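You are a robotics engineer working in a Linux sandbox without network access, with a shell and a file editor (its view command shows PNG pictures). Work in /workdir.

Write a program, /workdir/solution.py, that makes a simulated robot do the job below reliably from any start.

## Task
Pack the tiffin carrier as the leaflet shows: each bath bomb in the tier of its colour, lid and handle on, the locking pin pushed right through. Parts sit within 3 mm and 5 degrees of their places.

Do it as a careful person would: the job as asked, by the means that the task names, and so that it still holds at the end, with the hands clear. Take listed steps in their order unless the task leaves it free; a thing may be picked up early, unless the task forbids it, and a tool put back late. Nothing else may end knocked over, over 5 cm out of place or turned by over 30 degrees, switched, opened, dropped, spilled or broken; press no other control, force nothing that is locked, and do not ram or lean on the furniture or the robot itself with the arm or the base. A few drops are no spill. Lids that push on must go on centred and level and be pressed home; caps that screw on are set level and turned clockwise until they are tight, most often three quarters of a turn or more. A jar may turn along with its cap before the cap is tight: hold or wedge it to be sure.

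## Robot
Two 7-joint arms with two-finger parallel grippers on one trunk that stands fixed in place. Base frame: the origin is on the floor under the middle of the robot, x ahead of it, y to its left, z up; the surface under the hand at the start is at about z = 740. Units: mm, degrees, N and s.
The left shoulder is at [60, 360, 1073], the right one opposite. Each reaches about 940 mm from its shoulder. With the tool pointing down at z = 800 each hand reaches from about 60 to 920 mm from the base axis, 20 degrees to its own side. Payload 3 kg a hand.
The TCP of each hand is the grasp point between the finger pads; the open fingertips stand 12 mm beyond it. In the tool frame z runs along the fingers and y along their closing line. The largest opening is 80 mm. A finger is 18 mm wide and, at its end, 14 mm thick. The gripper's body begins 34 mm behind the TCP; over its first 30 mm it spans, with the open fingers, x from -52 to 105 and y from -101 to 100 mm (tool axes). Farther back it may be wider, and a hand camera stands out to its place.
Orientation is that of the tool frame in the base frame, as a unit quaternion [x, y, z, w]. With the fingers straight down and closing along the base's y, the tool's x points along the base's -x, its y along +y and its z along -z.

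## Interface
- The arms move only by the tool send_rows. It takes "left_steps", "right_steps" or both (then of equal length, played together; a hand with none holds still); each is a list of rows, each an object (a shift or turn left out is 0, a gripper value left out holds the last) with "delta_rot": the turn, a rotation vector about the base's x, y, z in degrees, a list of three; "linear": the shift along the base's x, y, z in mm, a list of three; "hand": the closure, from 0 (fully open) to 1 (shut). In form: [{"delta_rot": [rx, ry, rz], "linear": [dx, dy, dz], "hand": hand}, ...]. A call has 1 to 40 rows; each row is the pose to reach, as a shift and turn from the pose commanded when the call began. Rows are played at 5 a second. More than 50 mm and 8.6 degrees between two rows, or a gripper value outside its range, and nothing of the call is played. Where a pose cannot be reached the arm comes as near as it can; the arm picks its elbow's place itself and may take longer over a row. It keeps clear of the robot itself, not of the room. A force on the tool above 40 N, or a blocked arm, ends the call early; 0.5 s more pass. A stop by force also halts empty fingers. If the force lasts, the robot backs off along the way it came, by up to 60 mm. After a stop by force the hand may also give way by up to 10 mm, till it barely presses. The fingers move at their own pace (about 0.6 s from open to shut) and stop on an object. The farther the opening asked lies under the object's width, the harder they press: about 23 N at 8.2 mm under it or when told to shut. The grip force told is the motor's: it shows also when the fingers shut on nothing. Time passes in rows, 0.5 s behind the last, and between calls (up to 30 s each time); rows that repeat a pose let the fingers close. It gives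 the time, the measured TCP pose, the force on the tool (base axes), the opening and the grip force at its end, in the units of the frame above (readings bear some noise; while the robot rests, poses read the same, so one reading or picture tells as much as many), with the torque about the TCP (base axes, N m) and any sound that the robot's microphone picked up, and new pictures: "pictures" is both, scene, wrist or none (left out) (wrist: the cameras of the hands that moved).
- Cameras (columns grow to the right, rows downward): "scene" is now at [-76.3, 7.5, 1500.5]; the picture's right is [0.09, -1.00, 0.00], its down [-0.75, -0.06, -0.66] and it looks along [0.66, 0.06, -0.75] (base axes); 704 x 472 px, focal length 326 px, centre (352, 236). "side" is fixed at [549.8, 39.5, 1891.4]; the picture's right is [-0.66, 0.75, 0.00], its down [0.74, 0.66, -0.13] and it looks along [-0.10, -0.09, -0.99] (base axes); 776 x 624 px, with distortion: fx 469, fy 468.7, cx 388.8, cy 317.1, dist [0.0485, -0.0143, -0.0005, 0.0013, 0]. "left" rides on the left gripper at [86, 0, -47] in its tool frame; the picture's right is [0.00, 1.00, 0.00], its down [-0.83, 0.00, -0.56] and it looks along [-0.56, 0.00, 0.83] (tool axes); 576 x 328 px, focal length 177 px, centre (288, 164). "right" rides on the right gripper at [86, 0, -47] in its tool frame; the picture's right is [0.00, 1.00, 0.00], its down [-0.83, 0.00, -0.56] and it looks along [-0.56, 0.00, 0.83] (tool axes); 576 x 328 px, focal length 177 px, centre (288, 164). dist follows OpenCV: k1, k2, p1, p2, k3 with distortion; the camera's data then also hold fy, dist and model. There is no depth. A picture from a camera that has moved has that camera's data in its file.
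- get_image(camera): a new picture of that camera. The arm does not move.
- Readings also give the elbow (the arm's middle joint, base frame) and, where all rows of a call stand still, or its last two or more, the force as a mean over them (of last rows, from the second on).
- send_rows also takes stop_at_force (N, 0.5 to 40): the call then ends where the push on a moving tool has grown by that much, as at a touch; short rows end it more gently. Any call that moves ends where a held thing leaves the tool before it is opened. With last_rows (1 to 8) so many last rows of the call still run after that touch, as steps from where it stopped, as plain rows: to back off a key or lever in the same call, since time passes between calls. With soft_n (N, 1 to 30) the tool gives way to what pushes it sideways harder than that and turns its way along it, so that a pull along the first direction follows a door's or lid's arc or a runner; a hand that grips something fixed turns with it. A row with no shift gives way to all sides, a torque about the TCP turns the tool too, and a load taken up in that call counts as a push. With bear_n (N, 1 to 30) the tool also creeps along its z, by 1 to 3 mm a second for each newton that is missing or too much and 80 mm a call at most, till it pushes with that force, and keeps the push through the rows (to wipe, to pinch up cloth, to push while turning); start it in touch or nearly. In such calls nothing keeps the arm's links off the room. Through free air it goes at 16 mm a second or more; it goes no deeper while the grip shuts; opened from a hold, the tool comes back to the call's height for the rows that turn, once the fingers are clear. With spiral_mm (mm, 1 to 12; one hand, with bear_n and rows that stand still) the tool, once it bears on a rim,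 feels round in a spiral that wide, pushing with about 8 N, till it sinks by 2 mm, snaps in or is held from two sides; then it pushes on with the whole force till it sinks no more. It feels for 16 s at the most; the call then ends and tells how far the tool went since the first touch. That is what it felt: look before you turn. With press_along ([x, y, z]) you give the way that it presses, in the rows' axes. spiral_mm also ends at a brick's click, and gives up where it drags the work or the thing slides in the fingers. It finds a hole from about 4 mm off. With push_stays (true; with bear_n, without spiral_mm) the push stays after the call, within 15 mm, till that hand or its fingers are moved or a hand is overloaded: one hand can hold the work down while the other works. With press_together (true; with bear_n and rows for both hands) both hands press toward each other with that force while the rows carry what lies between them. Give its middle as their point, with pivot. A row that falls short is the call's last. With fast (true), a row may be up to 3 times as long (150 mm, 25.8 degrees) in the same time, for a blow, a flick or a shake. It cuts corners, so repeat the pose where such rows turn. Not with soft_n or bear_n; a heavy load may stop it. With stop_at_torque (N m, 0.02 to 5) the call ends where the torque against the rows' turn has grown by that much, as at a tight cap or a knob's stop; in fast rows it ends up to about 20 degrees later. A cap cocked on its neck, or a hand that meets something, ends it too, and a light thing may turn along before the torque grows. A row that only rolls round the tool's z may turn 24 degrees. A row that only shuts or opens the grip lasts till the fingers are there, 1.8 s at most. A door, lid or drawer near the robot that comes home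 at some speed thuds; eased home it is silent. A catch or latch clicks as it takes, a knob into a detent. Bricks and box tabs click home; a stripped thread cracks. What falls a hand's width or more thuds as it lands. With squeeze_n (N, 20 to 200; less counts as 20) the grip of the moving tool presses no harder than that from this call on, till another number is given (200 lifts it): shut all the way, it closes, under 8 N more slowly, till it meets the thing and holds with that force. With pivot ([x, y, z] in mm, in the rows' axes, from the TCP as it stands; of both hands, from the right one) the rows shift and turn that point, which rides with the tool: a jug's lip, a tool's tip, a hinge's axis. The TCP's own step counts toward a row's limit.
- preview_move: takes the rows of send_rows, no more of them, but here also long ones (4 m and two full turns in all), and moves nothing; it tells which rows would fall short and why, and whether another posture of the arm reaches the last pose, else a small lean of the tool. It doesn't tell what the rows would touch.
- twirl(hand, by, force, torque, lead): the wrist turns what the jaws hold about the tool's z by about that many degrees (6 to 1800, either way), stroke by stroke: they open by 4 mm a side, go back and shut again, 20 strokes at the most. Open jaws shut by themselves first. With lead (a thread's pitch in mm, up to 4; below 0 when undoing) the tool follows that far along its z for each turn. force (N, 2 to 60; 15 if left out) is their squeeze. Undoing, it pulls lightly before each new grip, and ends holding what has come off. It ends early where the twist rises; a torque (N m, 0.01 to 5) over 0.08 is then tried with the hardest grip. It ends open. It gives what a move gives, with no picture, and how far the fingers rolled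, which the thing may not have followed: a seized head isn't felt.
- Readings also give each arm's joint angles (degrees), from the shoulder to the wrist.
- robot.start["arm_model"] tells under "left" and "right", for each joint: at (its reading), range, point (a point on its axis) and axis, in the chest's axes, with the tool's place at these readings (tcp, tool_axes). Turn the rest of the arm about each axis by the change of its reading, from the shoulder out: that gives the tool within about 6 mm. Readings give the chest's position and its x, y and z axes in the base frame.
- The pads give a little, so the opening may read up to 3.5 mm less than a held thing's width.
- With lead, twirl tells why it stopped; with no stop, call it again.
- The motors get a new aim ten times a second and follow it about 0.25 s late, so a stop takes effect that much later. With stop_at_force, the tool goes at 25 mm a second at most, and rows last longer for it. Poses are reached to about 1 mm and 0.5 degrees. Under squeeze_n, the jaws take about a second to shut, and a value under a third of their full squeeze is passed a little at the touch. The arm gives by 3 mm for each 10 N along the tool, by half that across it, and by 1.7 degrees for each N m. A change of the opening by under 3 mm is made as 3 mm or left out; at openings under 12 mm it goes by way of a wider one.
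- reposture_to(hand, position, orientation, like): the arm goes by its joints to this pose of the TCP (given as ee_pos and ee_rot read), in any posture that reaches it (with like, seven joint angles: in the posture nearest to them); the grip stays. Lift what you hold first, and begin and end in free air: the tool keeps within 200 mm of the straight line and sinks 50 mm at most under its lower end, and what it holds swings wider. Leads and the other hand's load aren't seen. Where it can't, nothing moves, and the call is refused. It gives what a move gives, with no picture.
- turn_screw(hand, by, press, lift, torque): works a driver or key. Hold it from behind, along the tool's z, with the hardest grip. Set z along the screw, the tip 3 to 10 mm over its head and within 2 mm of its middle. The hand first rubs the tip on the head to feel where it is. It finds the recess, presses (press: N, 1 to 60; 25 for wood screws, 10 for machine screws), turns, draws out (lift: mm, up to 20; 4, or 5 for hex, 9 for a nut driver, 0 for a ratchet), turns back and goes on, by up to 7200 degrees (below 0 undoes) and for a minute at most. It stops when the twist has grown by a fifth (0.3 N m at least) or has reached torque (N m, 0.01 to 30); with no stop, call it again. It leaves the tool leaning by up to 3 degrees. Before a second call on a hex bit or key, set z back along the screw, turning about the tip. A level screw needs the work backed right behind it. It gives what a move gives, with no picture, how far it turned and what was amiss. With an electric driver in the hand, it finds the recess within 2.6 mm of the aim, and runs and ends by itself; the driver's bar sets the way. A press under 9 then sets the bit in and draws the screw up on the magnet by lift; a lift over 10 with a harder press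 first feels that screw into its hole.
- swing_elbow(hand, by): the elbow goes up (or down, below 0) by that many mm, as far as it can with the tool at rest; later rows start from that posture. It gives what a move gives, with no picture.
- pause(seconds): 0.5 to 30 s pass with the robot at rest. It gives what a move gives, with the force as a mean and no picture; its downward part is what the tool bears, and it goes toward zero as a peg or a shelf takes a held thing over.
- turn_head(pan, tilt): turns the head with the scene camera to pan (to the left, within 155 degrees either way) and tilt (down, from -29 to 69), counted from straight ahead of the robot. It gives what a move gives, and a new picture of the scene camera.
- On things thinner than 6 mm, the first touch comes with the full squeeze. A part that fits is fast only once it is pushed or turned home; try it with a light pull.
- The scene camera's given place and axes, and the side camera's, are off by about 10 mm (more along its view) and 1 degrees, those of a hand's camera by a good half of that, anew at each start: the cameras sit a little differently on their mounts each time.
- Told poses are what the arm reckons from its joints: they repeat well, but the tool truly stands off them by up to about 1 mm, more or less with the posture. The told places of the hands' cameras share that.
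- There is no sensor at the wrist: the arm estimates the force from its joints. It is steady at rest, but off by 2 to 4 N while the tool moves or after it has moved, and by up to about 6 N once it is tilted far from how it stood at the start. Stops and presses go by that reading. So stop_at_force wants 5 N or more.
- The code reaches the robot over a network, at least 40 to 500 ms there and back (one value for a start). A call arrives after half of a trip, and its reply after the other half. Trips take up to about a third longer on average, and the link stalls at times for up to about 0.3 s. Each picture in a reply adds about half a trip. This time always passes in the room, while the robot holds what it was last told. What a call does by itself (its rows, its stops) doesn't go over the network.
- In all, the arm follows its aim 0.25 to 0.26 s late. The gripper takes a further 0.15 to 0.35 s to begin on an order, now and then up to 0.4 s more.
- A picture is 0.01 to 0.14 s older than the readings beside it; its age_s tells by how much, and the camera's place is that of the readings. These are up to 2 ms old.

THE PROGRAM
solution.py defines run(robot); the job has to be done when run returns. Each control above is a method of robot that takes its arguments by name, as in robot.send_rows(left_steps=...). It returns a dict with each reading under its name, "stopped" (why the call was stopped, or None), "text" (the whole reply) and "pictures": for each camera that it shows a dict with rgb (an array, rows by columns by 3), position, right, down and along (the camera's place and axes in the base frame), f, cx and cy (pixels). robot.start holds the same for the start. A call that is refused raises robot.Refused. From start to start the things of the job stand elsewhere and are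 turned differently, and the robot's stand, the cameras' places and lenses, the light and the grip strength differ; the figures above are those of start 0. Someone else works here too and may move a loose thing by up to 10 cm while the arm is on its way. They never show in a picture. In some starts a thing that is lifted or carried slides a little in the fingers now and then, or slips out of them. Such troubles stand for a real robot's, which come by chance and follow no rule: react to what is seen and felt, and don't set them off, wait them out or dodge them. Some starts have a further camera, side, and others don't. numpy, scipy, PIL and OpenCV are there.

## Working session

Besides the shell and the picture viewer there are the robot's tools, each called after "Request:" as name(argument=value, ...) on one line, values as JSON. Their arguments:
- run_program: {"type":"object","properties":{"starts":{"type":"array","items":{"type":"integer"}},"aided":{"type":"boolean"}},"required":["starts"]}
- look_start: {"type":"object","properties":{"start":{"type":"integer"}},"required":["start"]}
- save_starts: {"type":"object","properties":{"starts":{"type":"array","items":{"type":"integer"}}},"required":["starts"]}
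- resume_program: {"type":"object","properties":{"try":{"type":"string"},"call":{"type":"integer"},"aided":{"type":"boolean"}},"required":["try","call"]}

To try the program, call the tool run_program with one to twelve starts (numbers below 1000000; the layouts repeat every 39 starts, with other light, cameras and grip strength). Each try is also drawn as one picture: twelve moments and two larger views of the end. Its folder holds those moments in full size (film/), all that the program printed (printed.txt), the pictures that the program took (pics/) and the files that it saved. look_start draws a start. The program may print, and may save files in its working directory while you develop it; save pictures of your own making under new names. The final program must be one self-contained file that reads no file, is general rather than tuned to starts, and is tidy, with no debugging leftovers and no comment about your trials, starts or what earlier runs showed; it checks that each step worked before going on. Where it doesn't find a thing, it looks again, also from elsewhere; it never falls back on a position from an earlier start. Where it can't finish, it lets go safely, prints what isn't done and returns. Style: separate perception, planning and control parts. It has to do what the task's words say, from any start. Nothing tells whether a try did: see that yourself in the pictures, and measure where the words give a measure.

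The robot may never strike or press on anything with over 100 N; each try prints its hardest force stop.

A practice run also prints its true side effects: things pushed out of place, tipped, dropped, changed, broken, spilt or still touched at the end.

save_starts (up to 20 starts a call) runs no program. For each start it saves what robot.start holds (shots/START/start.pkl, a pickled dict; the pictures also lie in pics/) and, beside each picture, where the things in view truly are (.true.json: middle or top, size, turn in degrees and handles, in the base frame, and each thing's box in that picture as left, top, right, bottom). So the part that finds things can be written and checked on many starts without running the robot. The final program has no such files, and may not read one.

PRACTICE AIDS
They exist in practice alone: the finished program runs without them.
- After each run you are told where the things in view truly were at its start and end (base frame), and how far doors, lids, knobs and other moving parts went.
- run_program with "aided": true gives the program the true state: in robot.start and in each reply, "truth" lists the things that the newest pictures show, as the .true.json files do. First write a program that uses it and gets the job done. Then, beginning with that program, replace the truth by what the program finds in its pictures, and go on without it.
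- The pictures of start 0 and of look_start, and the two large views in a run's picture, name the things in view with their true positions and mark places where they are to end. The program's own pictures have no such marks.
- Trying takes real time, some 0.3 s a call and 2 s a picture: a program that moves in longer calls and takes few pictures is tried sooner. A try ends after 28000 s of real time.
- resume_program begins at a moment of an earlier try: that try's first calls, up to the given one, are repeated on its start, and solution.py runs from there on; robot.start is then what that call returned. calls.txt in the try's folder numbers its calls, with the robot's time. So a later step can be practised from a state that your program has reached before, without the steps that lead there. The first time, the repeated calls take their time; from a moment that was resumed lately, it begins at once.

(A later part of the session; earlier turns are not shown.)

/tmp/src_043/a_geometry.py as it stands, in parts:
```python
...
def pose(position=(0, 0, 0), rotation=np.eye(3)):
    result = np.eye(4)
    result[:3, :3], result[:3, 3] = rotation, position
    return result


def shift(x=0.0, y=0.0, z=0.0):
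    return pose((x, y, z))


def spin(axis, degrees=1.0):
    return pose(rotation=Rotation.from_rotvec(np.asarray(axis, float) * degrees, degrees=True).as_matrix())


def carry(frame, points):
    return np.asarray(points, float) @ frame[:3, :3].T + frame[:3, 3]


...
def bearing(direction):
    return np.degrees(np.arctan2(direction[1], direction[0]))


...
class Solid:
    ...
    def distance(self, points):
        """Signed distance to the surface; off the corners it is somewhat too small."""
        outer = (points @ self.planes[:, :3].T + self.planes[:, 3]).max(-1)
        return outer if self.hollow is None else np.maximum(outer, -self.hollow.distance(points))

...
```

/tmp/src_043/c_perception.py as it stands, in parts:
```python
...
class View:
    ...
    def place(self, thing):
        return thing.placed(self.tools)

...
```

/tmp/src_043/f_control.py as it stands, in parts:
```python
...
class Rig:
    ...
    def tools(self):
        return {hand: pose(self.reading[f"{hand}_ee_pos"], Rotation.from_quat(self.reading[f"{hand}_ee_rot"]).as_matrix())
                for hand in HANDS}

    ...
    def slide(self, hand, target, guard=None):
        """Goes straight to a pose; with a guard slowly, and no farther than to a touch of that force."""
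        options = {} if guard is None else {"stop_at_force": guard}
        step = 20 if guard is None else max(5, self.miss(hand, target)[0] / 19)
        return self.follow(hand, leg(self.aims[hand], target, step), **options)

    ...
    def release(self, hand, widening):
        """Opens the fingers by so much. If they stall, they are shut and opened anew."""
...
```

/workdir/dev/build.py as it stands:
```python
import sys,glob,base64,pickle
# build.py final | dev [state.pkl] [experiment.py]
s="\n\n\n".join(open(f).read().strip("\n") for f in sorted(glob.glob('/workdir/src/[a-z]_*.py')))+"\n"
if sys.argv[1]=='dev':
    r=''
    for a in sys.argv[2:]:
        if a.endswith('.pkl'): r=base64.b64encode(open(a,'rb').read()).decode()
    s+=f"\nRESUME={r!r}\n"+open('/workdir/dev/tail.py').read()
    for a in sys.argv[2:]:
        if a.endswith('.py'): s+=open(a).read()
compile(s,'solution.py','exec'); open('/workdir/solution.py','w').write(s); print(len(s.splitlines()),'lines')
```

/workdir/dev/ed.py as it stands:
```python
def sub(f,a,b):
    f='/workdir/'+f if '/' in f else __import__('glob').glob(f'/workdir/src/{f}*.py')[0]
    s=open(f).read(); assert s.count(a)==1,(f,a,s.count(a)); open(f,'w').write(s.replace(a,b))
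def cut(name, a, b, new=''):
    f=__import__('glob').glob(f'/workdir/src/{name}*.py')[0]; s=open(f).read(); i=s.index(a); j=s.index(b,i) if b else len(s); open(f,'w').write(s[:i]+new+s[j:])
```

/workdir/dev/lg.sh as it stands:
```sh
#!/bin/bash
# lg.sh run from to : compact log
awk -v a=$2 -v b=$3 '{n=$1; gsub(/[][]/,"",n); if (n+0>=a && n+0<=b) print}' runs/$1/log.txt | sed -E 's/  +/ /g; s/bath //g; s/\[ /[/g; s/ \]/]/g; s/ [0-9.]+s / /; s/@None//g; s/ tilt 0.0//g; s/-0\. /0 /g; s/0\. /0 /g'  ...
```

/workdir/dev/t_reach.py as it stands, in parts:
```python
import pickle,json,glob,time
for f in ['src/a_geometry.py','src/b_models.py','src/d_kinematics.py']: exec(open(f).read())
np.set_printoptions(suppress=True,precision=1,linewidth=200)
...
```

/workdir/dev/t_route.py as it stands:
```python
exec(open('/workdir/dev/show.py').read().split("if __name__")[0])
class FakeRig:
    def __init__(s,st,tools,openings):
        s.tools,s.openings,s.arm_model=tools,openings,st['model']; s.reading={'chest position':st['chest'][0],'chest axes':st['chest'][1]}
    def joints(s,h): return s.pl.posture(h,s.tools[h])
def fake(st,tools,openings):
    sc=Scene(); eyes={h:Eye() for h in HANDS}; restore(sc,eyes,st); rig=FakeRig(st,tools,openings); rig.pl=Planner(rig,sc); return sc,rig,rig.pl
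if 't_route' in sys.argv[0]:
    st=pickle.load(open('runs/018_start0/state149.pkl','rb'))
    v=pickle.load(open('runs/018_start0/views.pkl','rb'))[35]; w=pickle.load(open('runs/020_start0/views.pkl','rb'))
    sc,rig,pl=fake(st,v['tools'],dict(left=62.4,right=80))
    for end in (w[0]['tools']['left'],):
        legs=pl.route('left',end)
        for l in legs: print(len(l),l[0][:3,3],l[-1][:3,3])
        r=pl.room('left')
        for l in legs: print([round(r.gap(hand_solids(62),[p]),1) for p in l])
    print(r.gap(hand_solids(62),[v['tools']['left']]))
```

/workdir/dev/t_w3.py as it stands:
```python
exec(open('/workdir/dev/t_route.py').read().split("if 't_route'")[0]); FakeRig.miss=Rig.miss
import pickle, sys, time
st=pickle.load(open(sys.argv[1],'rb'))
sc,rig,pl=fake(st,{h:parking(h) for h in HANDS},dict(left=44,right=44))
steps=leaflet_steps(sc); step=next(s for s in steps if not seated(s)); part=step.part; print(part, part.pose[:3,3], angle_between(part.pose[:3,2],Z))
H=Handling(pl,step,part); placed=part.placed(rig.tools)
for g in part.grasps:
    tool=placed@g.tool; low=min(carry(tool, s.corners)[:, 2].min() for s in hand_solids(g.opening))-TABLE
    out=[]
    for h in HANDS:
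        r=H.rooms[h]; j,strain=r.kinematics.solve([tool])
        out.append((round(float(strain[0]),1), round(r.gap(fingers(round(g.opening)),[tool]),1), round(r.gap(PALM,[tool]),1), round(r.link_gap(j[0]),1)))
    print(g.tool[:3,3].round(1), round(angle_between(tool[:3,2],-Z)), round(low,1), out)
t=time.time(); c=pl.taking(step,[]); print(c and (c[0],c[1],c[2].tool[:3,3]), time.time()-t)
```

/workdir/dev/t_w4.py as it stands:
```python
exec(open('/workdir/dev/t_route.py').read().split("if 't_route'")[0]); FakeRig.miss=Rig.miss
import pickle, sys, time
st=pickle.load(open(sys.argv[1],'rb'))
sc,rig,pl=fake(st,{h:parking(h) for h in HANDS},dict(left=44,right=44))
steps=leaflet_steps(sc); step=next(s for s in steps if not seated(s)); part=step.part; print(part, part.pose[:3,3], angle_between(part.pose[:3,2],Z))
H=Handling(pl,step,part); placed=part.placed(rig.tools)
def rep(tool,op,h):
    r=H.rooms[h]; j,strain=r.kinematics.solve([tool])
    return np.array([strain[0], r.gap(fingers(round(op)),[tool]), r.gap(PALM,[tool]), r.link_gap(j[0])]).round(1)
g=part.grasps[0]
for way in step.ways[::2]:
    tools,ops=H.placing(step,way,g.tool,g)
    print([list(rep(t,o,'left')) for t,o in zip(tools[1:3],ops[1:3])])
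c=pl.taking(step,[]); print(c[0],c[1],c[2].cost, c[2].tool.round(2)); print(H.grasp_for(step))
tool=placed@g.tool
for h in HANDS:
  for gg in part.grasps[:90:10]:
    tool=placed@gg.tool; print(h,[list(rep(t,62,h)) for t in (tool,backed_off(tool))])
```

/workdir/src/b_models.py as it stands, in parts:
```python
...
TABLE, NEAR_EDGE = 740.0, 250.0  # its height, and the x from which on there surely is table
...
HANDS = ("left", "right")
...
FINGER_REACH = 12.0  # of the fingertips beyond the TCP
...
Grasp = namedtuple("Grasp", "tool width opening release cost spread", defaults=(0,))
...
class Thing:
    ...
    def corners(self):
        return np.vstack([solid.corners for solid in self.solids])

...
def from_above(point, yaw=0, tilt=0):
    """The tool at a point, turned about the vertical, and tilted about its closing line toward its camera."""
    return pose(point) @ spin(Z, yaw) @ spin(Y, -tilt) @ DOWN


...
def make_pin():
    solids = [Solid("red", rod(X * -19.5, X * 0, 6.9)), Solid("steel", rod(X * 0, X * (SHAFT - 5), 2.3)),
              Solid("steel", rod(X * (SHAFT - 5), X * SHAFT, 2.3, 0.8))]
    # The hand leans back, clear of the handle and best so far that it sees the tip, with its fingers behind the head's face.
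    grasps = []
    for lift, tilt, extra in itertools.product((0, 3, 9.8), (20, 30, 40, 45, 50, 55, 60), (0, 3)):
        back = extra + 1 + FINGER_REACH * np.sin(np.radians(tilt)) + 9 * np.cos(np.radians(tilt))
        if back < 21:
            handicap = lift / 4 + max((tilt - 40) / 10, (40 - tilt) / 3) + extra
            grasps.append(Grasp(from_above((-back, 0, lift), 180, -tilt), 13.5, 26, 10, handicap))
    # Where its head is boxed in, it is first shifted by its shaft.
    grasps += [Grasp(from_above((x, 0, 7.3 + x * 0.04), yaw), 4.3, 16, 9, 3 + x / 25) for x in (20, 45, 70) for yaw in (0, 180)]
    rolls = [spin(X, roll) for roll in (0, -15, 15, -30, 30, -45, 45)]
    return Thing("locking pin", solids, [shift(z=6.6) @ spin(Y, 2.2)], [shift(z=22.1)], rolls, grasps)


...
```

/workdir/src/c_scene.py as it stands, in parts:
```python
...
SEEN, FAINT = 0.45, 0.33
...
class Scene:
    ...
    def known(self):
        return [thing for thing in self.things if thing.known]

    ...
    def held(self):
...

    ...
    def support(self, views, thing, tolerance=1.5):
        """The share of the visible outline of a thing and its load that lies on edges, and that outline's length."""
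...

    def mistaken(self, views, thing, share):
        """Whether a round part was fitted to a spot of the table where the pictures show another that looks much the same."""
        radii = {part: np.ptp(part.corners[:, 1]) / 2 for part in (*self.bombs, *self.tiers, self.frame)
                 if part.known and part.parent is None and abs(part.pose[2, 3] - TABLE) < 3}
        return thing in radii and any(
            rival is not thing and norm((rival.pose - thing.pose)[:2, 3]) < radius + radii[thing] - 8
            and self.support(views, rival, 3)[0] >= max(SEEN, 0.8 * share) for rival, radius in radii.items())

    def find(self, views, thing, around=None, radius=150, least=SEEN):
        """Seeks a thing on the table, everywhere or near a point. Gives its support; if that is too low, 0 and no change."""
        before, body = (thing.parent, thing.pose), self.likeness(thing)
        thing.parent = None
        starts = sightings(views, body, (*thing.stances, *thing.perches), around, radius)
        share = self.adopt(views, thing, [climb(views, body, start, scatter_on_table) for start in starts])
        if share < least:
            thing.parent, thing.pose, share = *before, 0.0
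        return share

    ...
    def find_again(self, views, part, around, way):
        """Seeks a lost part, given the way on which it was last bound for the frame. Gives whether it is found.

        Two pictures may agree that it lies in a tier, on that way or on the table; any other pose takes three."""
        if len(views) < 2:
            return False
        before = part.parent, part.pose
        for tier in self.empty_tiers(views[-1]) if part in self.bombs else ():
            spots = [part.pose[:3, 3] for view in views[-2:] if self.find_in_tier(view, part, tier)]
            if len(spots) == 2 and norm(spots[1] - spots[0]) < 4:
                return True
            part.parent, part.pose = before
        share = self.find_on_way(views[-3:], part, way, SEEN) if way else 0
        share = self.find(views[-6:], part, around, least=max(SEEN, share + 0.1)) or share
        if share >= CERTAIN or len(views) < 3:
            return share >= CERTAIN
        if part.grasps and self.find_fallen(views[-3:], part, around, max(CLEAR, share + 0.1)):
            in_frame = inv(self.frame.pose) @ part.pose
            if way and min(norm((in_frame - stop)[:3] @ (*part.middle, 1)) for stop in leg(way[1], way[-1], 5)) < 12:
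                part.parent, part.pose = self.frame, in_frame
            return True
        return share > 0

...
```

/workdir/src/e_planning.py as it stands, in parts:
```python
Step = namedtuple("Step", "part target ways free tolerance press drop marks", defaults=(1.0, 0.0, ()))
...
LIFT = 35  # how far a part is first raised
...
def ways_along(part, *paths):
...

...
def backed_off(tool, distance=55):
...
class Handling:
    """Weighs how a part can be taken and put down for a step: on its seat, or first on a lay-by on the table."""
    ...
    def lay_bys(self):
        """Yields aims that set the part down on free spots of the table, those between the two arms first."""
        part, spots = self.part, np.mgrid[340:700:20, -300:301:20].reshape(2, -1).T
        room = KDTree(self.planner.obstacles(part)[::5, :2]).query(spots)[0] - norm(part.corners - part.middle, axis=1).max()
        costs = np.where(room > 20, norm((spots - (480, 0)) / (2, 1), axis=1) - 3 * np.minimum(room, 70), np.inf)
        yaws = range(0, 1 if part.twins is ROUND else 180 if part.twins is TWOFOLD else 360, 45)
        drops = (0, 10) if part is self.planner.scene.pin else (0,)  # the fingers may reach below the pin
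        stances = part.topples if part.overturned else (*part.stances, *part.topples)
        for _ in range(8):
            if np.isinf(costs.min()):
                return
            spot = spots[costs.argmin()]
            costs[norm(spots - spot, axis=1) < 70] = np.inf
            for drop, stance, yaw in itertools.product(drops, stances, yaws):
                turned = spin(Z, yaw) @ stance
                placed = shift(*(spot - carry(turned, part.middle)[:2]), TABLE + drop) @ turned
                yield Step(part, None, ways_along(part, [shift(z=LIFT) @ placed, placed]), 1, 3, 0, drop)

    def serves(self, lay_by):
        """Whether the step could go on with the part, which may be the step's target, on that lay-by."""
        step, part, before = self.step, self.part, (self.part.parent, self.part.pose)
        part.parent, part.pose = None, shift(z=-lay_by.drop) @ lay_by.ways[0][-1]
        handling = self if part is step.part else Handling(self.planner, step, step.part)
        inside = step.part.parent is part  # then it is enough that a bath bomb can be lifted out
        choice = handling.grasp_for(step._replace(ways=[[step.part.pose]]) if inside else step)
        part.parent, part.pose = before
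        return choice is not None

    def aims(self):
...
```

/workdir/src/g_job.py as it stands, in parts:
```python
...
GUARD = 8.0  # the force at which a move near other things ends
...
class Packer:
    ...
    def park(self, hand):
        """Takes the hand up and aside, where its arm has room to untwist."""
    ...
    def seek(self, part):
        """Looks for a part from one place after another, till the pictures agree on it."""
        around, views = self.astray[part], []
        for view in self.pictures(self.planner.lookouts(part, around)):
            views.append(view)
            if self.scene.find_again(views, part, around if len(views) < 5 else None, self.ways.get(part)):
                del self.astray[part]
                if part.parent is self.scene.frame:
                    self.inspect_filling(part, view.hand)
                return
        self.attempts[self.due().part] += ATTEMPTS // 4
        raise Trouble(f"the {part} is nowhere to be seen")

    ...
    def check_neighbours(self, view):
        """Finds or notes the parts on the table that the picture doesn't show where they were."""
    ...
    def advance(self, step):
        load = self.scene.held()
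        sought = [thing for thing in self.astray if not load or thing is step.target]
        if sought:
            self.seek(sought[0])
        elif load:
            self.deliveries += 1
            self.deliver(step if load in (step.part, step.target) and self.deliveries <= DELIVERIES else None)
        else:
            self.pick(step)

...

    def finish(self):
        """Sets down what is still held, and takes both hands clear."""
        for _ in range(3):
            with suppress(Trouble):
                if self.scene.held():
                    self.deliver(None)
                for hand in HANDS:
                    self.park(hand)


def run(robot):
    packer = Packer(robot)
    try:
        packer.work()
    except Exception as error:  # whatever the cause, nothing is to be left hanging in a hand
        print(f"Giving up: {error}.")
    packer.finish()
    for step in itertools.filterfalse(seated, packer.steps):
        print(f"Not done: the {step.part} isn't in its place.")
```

```bash
cd /workdir && cat > /tmp/e.py <<'E'
exec(open('dev/ed.py').read())
cut('e_planning', "        stances = part.topples if part.overturned else", "    def serves(self, lay_by):", '''        free = []
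        while len(free) < 8 and np.isfinite(costs.min()):
            free.append(spots[costs.argmin()])
            costs[norm(spots - free[-1], axis=1) < 70] = np.inf
        for stances in (() if part.overturned else part.stances, part.topples):
            for spot, drop, stance, yaw in itertools.product(free, drops, stances, yaws):
                turned = spin(Z, yaw) @ stance
                placed = shift(*(spot - carry(turned, part.middle)[:2]), TABLE + drop) @ turned
                yield Step(part, None, ways_along(part, [shift(z=LIFT) @ placed, placed]), 1, 3, 0, drop)

''')
sub('e_planning', '''        handling = self if part is step.part else Handling(self.planner, step, step.part)
''', '''        if part.topples and not part.level:  # it will fall on its foot
            part.pose = shift(*part.pose[:2, 3], TABLE) @ spin(Z, bearing(part.pose[:, 1]) - 90)
        handling = self if part is step.part else Handling(self.planner, step, step.part)
''')
cut('c_scene', "    def mistaken(self", "    def find(self", '''    def mistaken(self, views, thing, share):
        """Whether a round part was fitted to a spot where the pictures show another thing that looks much the same."""
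        radii = {part: np.ptp(part.corners[:, 1]) / 2 for part in (*self.bombs, *self.tiers, self.frame)
                 if part.known and part.parent is None and abs(part.pose[2, 3] - TABLE) < 3}

        def overlaps(rival):
            if thing in radii and rival in radii:
                return norm((rival.pose - thing.pose)[:2, 3]) < radii[rival] + radii[thing] - 8
            points = carry(inv(views[-1].place(thing)) @ views[-1].place(rival), rival.cloud)
            return thing in self.bombs and thing.solids[0].distance(points).min() < -6

        return any(rival is not thing and overlaps(rival) and self.support(views, rival, 3)[0] >= max(SEEN, 0.8 * share)
                   for rival in self.known())

''')
sub('c_scene', '''        Two pictures may agree that it lies in a tier, on that way or on the table; any other pose takes three."""
        if len(views) < 2:
''', '''        Two pictures may agree that it lies in a tier, on that way or on the table. Any other pose takes three, and so does
        a part that may lean on the rest."""
        if len(views) < (3 if part.perches else 2):
''')
sub('b_models', '''    # Where its head is boxed in, it is first shifted by its shaft.
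    grasps += [Grasp(from_above((x, 0, 7.3 + x * 0.04), yaw), 4.3, 16, 9, 3 + x / 25) for x in (20, 45, 70) for yaw in (0, 180)]
''', '''    # Where its head is boxed in, it is first shifted by its shaft, with the fingertips just off the table.
    for x, yaw, tilt in itertools.product((20, 45, 70, 90), (0, 180), (0, -20, 20, -40, 40)):
        height = 0.04 * x - 5 + FINGER_REACH * np.cos(np.radians(tilt)) + 9 * abs(np.sin(np.radians(tilt)))
        grasps.append(Grasp(from_above((x, 0, height), yaw, tilt), 4.3, 16, 9, 3 + x / 25 + abs(tilt) / 5))
''')
sub('g_job', '''            views.append(view)
            if self.scene.find_again(''', '''            views.append(view)
            if part in self.scene.bombs:  # it may lie in a tier that it has shoved aside, which has to be found first
                self.check_neighbours(view)
                if any(tier in self.astray for tier in self.scene.tiers):
                    return
            if self.scene.find_again(''')
sub('g_job', "            self.seek(sought[0])", "            self.seek(min(sought, key=lambda thing: thing in self.scene.bombs))")
cut('g_job', "    def finish(self):", "def run(robot):", '''    def set_down(self):
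        """As a last resort, lowers the held part till it touches something, and lets go of it."""
        part, rig = self.scene.held(), self.rig
        hand = part.parent
        rig.slide(hand, shift(z=TABLE - rig.tools[hand][2, 3]) @ rig.tools[hand], GUARD)
        part.parent, part.pose = None, self.placed(part)
        rig.release(hand, self.grasp.release)
        rig.slide(hand, backed_off(rig.aims[hand]))

    def finish(self):
        """Puts away what is still held, and takes both hands clear."""
        for put_away in (partial(self.deliver, None), partial(self.deliver, None), self.set_down):
            with suppress(Trouble):
                if self.scene.held():
                    put_away()
        for hand in HANDS * 2:
            with suppress(Trouble):
                self.park(hand)


''')
E
python /tmp/e.py && python dev/build.py dev && python dev/t_w3.py runs/061_start179/state514.pkl | tail -1; python dev/t_w3.py runs/061_start171/state616.pkl | tail -1; python dev/t_w4.py runs/061_start178/state171.pkl | sed 's/np.float64//g' | sed -n 11,15p
```

```text
2132 lines
(locking pin, 'right', array([45.  ,  0.  , 11.78])) 3.8178858757019043
None 43.92271161079407
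green bath bomb right 0 [[-0.94 -0.34  0.   -0.  ]
 [-0.34  0.94  0.   -0.  ]
 [-0.    0.   -1.   21.  ]
 [ 0.    0.    0.    1.  ]]
None
```

```bash
cd /workdir && cat dev/x7.py && ls runs/061_start176/state* | head -20 | tr '\n' ' ' && python dev/build.py dev runs/061_start176/state89.pkl dev/x7.py
```

```text
def experiment(p):
    """Normal work, but only up to the next stacked part."""
    k = p.steps.index(p.due())
    p.steps = p.steps[:k + 2 - k % 2 if k < 8 else k + 1]
    Packer.work(p)
runs/061_start176/state113.pkl runs/061_start176/state149.pkl runs/061_start176/state156.pkl runs/061_start176/state193.pkl runs/061_start176/state233.pkl runs/061_start176/state239.pkl runs/061_start176/state278.pkl runs/061_start176/state286.pkl runs/061_start176/state327.pkl runs/061_start176/state335.pkl runs/061_start176/state376.pkl runs/061_start176/state381.pkl runs/061_start176/state424.pkl runs/061_start176/state432.pkl runs/061_start176/state478.pkl runs/061_start176/state486.pkl runs/061_start176/state533.pkl runs/061_start176/state538.pkl runs/061_start176/state586.pkl runs/061_start176/state593.pkl 2139 lines
```

Request:
resume_program(try="061_start176", call=89, aided=true)

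```text
start 176: the program ran to its end; ended at 436 s after 152 calls; force stops 0; side effects: none; picture: runs/062_start176/film.png
truly, at the start (base frame, mm): tiffin frame middle [496.0, 18.0, 834.0], turned -89.0 degrees; green tier middle [656.0, 362.0, 759.0], turned 26.0 degrees; green bath bomb middle [385.0, 27.0, 751.0], turned 122.0 degrees; yellow tier middle [379.0, 197.0, 759.0], turned 31.0 degrees; yellow bath bomb middle [431.0, -295.0, 751.0], turned 119.0 degrees; pink tier middle [582.0, 175.0, 759.0], turned -40.0 degrees; pink bath bomb middle [368.0, -105.0, 751.0], turned -28.0 degrees; blue tier middle [398.0, 426.0, 759.0], turned 122.0 degrees; blue bath bomb middle [499.0, -123.0, 751.0], turned -169.0 degrees; tiffin lid middle [577.0, -340.0, 755.0], turned -74.0 degrees; tiffin handle middle [639.0, -133.0, 786.0], turned -88.0 degrees; locking pin middle [596.0, -138.0, 763.0], turned -88.0 degrees; leaflet middle [828.0, 22.0, 873.0], turned -83.0 degrees; handle rest middle [619.0, -133.0, 752.0], turned -88.0 degrees
truly, at the end (base frame, mm): tiffin frame middle [496.0, 18.0, 834.0], turned -89.0 degrees; green tier middle [496.0, 18.0, 765.0], turned -89.0 degrees; green bath bomb middle [496.0, 18.0, 764.0], turned 21.0 degrees; yellow tier middle [379.0, 197.0, 759.0], turned 31.0 degrees; yellow bath bomb middle [431.0, -295.0, 751.0], turned 119.0 degrees; pink tier middle [582.0, 175.0, 759.0], turned -40.0 degrees; pink bath bomb middle [368.0, -105.0, 751.0], turned -28.0 degrees; blue tier middle [398.0, 426.0, 759.0], turned 122.0 degrees; blue bath bomb middle [499.0, -123.0, 751.0], turned -169.0 degrees; tiffin lid middle [577.0, -340.0, 755.0], turned -74.0 degrees; tiffin handle middle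 [639.0, -133.0, 786.0], turned -88.0 degrees; locking pin middle [596.0, -138.0, 763.0], turned -88.0 degrees
calls 241 pics 45 undone [] troubles ['159:green tier has left fingers', '168:an earlier step has come undone'] moves []
```

```bash
cd /workdir && python dev/build.py dev runs/061_start179/state504.pkl dev/x7.py
```

```text
2139 lines
```

Request:
resume_program(try="061_start179", call=504, aided=true)

```text
start 179: the program ran to its end; ended at 1296 s after 117 calls; force stops 0; side effects: none; picture: runs/063_start179/film.png
truly, at the start (base frame, mm): tiffin frame middle [405.0, -39.0, 834.0], turned 83.0 degrees; green tier middle [609.0, 294.0, 759.0], turned -70.0 degrees; green bath bomb middle [302.0, -121.0, 751.0], turned -170.0 degrees; yellow tier middle [444.0, 105.0, 759.0], turned 84.0 degrees; yellow bath bomb middle [301.0, -340.0, 751.0], turned 144.0 degrees; pink tier middle [582.0, 38.0, 759.0], turned 124.0 degrees; pink bath bomb middle [290.0, -257.0, 751.0], turned -97.0 degrees; blue tier middle [461.0, 276.0, 759.0], turned 173.0 degrees; blue bath bomb middle [457.0, -221.0, 751.0], turned -42.0 degrees; tiffin lid middle [487.0, -454.0, 755.0], turned -54.0 degrees; tiffin handle middle [639.0, -148.0, 786.0], turned -57.0 degrees; locking pin middle [605.0, -174.0, 763.0], turned -57.0 degrees; leaflet middle [805.0, -96.0, 873.0], turned -90.0 degrees; handle rest middle [622.0, -159.0, 752.0], turned -57.0 degrees
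truly, at the end (base frame, mm): tiffin frame middle [405.0, -39.0, 834.0], turned 83.0 degrees; green tier middle [404.0, -38.0, 765.0], turned -97.0 degrees; green bath bomb middle [404.0, -39.0, 764.0], turned -170.0 degrees; yellow tier middle [405.0, -38.0, 799.0], turned 83.0 degrees; yellow bath bomb middle [406.0, -39.0, 798.0], turned -119.0 degrees; pink tier middle [405.0, -38.0, 833.0], turned 83.0 degrees; pink bath bomb middle [405.0, -39.0, 832.0], turned 146.0 degrees; blue tier middle [405.0, -38.0, 867.0], turned 83.0 degrees; blue bath bomb middle [405.0, -37.0, 866.0], turned -121.0 degrees; tiffin lid middle [405.0, -38.0, 895.0], turned -47.0 degrees; tiffin handle middle [404.0, -38.0, 942.0], turned -97.0 degrees; locking pin middle [403.0, -42.0, 916.0], turned -97.0 degrees
calls 621 pics 40 undone [] troubles ['523:locking pin has left fingers', "572:locking pin isn't over its place"] moves ['525:locking pin:9']
```

```bash
cd /workdir && F='slide True\|cpu\|elbow\|left \[\|reposture\|route\| go \|align\|SOUND\|track\|ADVANCE'; dev/lg.sh 063_start179 500 600 "$F" 170 | head -60
```

```text
[513] FIND [1, 2, 3] locking pin 0.7737226277372263 ERR [1.4 1.3 -3.5] 1.2 T109
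[514] grip right 16 -> 16.0 0.0
[518] pic [4] locking pin [561.2 -60 747.] yaw -60.5 tilt 0.5 sup 0.85/119 ERR [0.8 0.6 -3.5] 0.5 T109
[520] pic [4, 5] locking pin [561.1 -60.1 747.] yaw -60.4 tilt 0.5 sup 0.72/241 ERR [0.8 0.6 -3.5] 0.6 T109
[522] grip right 0 -> 4.2 19.7
[523] STOPPED send_rows stopped in row 3 (right hand): the held thing left the tool; the commanded pose is now the
[523] LOSE locking pin {'name': 'locking pin', 'centre': [588.0, -112.0, 751.0], 'size': [139.0, 14.0, 14.0], 'yaw': 120.0, 'tilt': 118, 'foot_top_z': [738.0, 764.0]}
[523] TROUBLE the locking pin has left the fingers
[525] TRUEMOVE locking pin [585. -104. 751. 119. 109.] -> [588. -112. 751. 120 118.] tool [512.4 -60.1 1011.4]
[530] FIND [6, 7, 8] locking pin 0.8874172185430463 ERR [0.7 -0.4 -1.] 0.0 T118
[531] grip right 16 -> 16.0 0.0
[533] pic [9] locking pin [563.6 -69. 747.9] yaw -60.0 tilt 2.4 sup 0.79/109 ERR [0.5 -0.2 -1.] -0.0 T118
[535] pic [9, 10] locking pin [563.3 -69. 747.9] yaw -59.9 tilt 2.4 sup 0.83/209 ERR [0.3 -0.2 -1.] 0.1 T118
[537] grip right 0 -> 4.5 20.2
[539] pic [11] locking pin@right slip [0.3 0.5 -0.5 0.2 0 -0.3] sup 0.90/43 ERR [0.8 -0.2 -0.7] 0.4 T120
[542] pic [12] locking pin@right slip [0.7 0.6 -0.3 -0.2 0 -0.2] sup 0.85/43 ERR [0 -1. -0.1] -0.1 T120
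[544] pic [13] locking pin@right slip [0.3 0.2 -0.6 0.1 0 -0.2] sup 0.87/42 ERR [-0.1 -0.9 -0.1] 0.1 T120
[545] grip right 13.5 -> 13.4 0.1
[547] pic [14] locking pin [559.9 10.5 746.6] yaw 90.0 tilt 2.2 sup 0.62/107 ERR [-0.1 -0.6 -0.3] -0.0 T120
[548] grip right 26 -> 26.2 0.0
[548] NOROUTE right [560 -46. 794.] [113.1 179.4] [45 63 5 60 -30 92 -32] dq 111.0
[555] pic [15] locking pin [560.7 11.7 746.6] yaw 89.8 tilt 2.2 sup 0.81/96 ERR [0.9 0.6 -0.3] -0.2 T120
[557] pic [15, 16] locking pin [560.9 11.8 746.6] yaw 89.9 tilt 2.2 sup 0.83/211 ERR [0.9 0.6 -0.3] -0.1 T120
[559] grip right 0 -> 13.8 20.4
[561] pic [17] locking pin@right slip [1.3 1. -0.4 0.8 0.1 -0.5] sup 0.93/117 ERR [0.7 0.7 0.5] 0.9 T121
[561] NOROUTE right [427. 168. 923.] [254.4 171.4] [19 37 11 116 85 35 40] dq 119.0
[572] pic [19, 20] frame [405.8 -39.3 740.] yaw 83.1 sup 0.62/470 ERR [0.8 -0.3 -0.1] 0.1
[572] pic [19, 20] locking pin@right slip [1.1 -0.3 0.4 0.1 -5.1 0.1] sup 0.87/167 ERR [1.5 -0.9 0.] 0.5 T76
[572] at [191.8 -3.3 175.8] ERR [0.8 -0.3 -0.1] 0.0 locking pin@right slip [1.3 -0.4 0.3 0.1 -5.1 0.1] ERR [1.4 -1. 0.1] 0.5 T76
[572] TROUBLE the locking pin isn't over its place
[589] pic [22, 23] frame [404.6 -37.9 740.] yaw 82.8 sup 0.68/701 ERR [-0.4 1.1 -0.1] -0.2
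[589] pic [22, 23] locking pin@right slip [1.7 0.1 0.9 0.3 -6.6 -0.1] sup 0.88/164 ERR [0.8 1. 0.6] -0.1 T76
[589] at [-191.2 -1.8 175.3] ERR [-0.4 1.2 -0.1] -0.3 locking pin@right slip [1.4 0.2 1.1 0.4 -6.8 -0.1] ERR [0.4 1. 0.1] 0.1 T76
[592] pic [24, 25] frame [404.6 -37.7 740.] yaw 82.7 sup 0.70/718 ERR [-0.4 1.3 -0.1] -0.3
[592] pic [24, 25] locking pin@right slip [1.9 0.4 0.8 0.4 -6.8 -0.1] sup 0.87/158 ERR [1.2 0.8 1.1] 0.1 T75
[592] at [-190.5 -0.5 176.5] ERR [-0.3 1.3 -0.1] -0.3 locking pin@right slip [1.6 0.4 1. 0.3 -6.9 -0.1] ERR [0.9 0.8 0.7] 0.1 T75
[595] pic [26, 27] frame [404.3 -37.8 740.] yaw 82.6 sup 0.69/718 ERR [-0.7 1.2 -0.1] -0.4
[595] pic [26, 27] locking pin@right slip [1.9 0.1 0.5 0.5 -6.8 -0.1] sup 0.87/160 ERR [0.4 0.9 1.] -0.4 T76
[595] at [-190.3 0.2 175.6] ERR [-0.7 1.2 -0.1] -0.4 locking pin@right slip [1.3 0.2 0.9 0.5 -6.9 -0.1] ERR [-0.1 1. 0.4] -0.4 T76
[598] pic [28, 29] frame [404.8 -38. 740.] yaw 82.7 sup 0.68/718 ERR [-0.2 1. -0.1] -0.3
[598] pic [28, 29] locking pin@right slip [1.6 0.4 0.4 0.3 -6.7 -0.1] sup 0.87/159 ERR [0.9 0.5 1.4] -0.6 T76
[598] at [-190.4 -0.1 176.5] ERR [-0.2 1. -0.1] -0.3 locking pin@right slip [1. 0.5 0.9 0.3 -6.8 -0.1] ERR [0.3 0.6 0.7] -0.5 T76
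```

```bash
cd /workdir && python dev/build.py dev
```

```text
2132 lines
```

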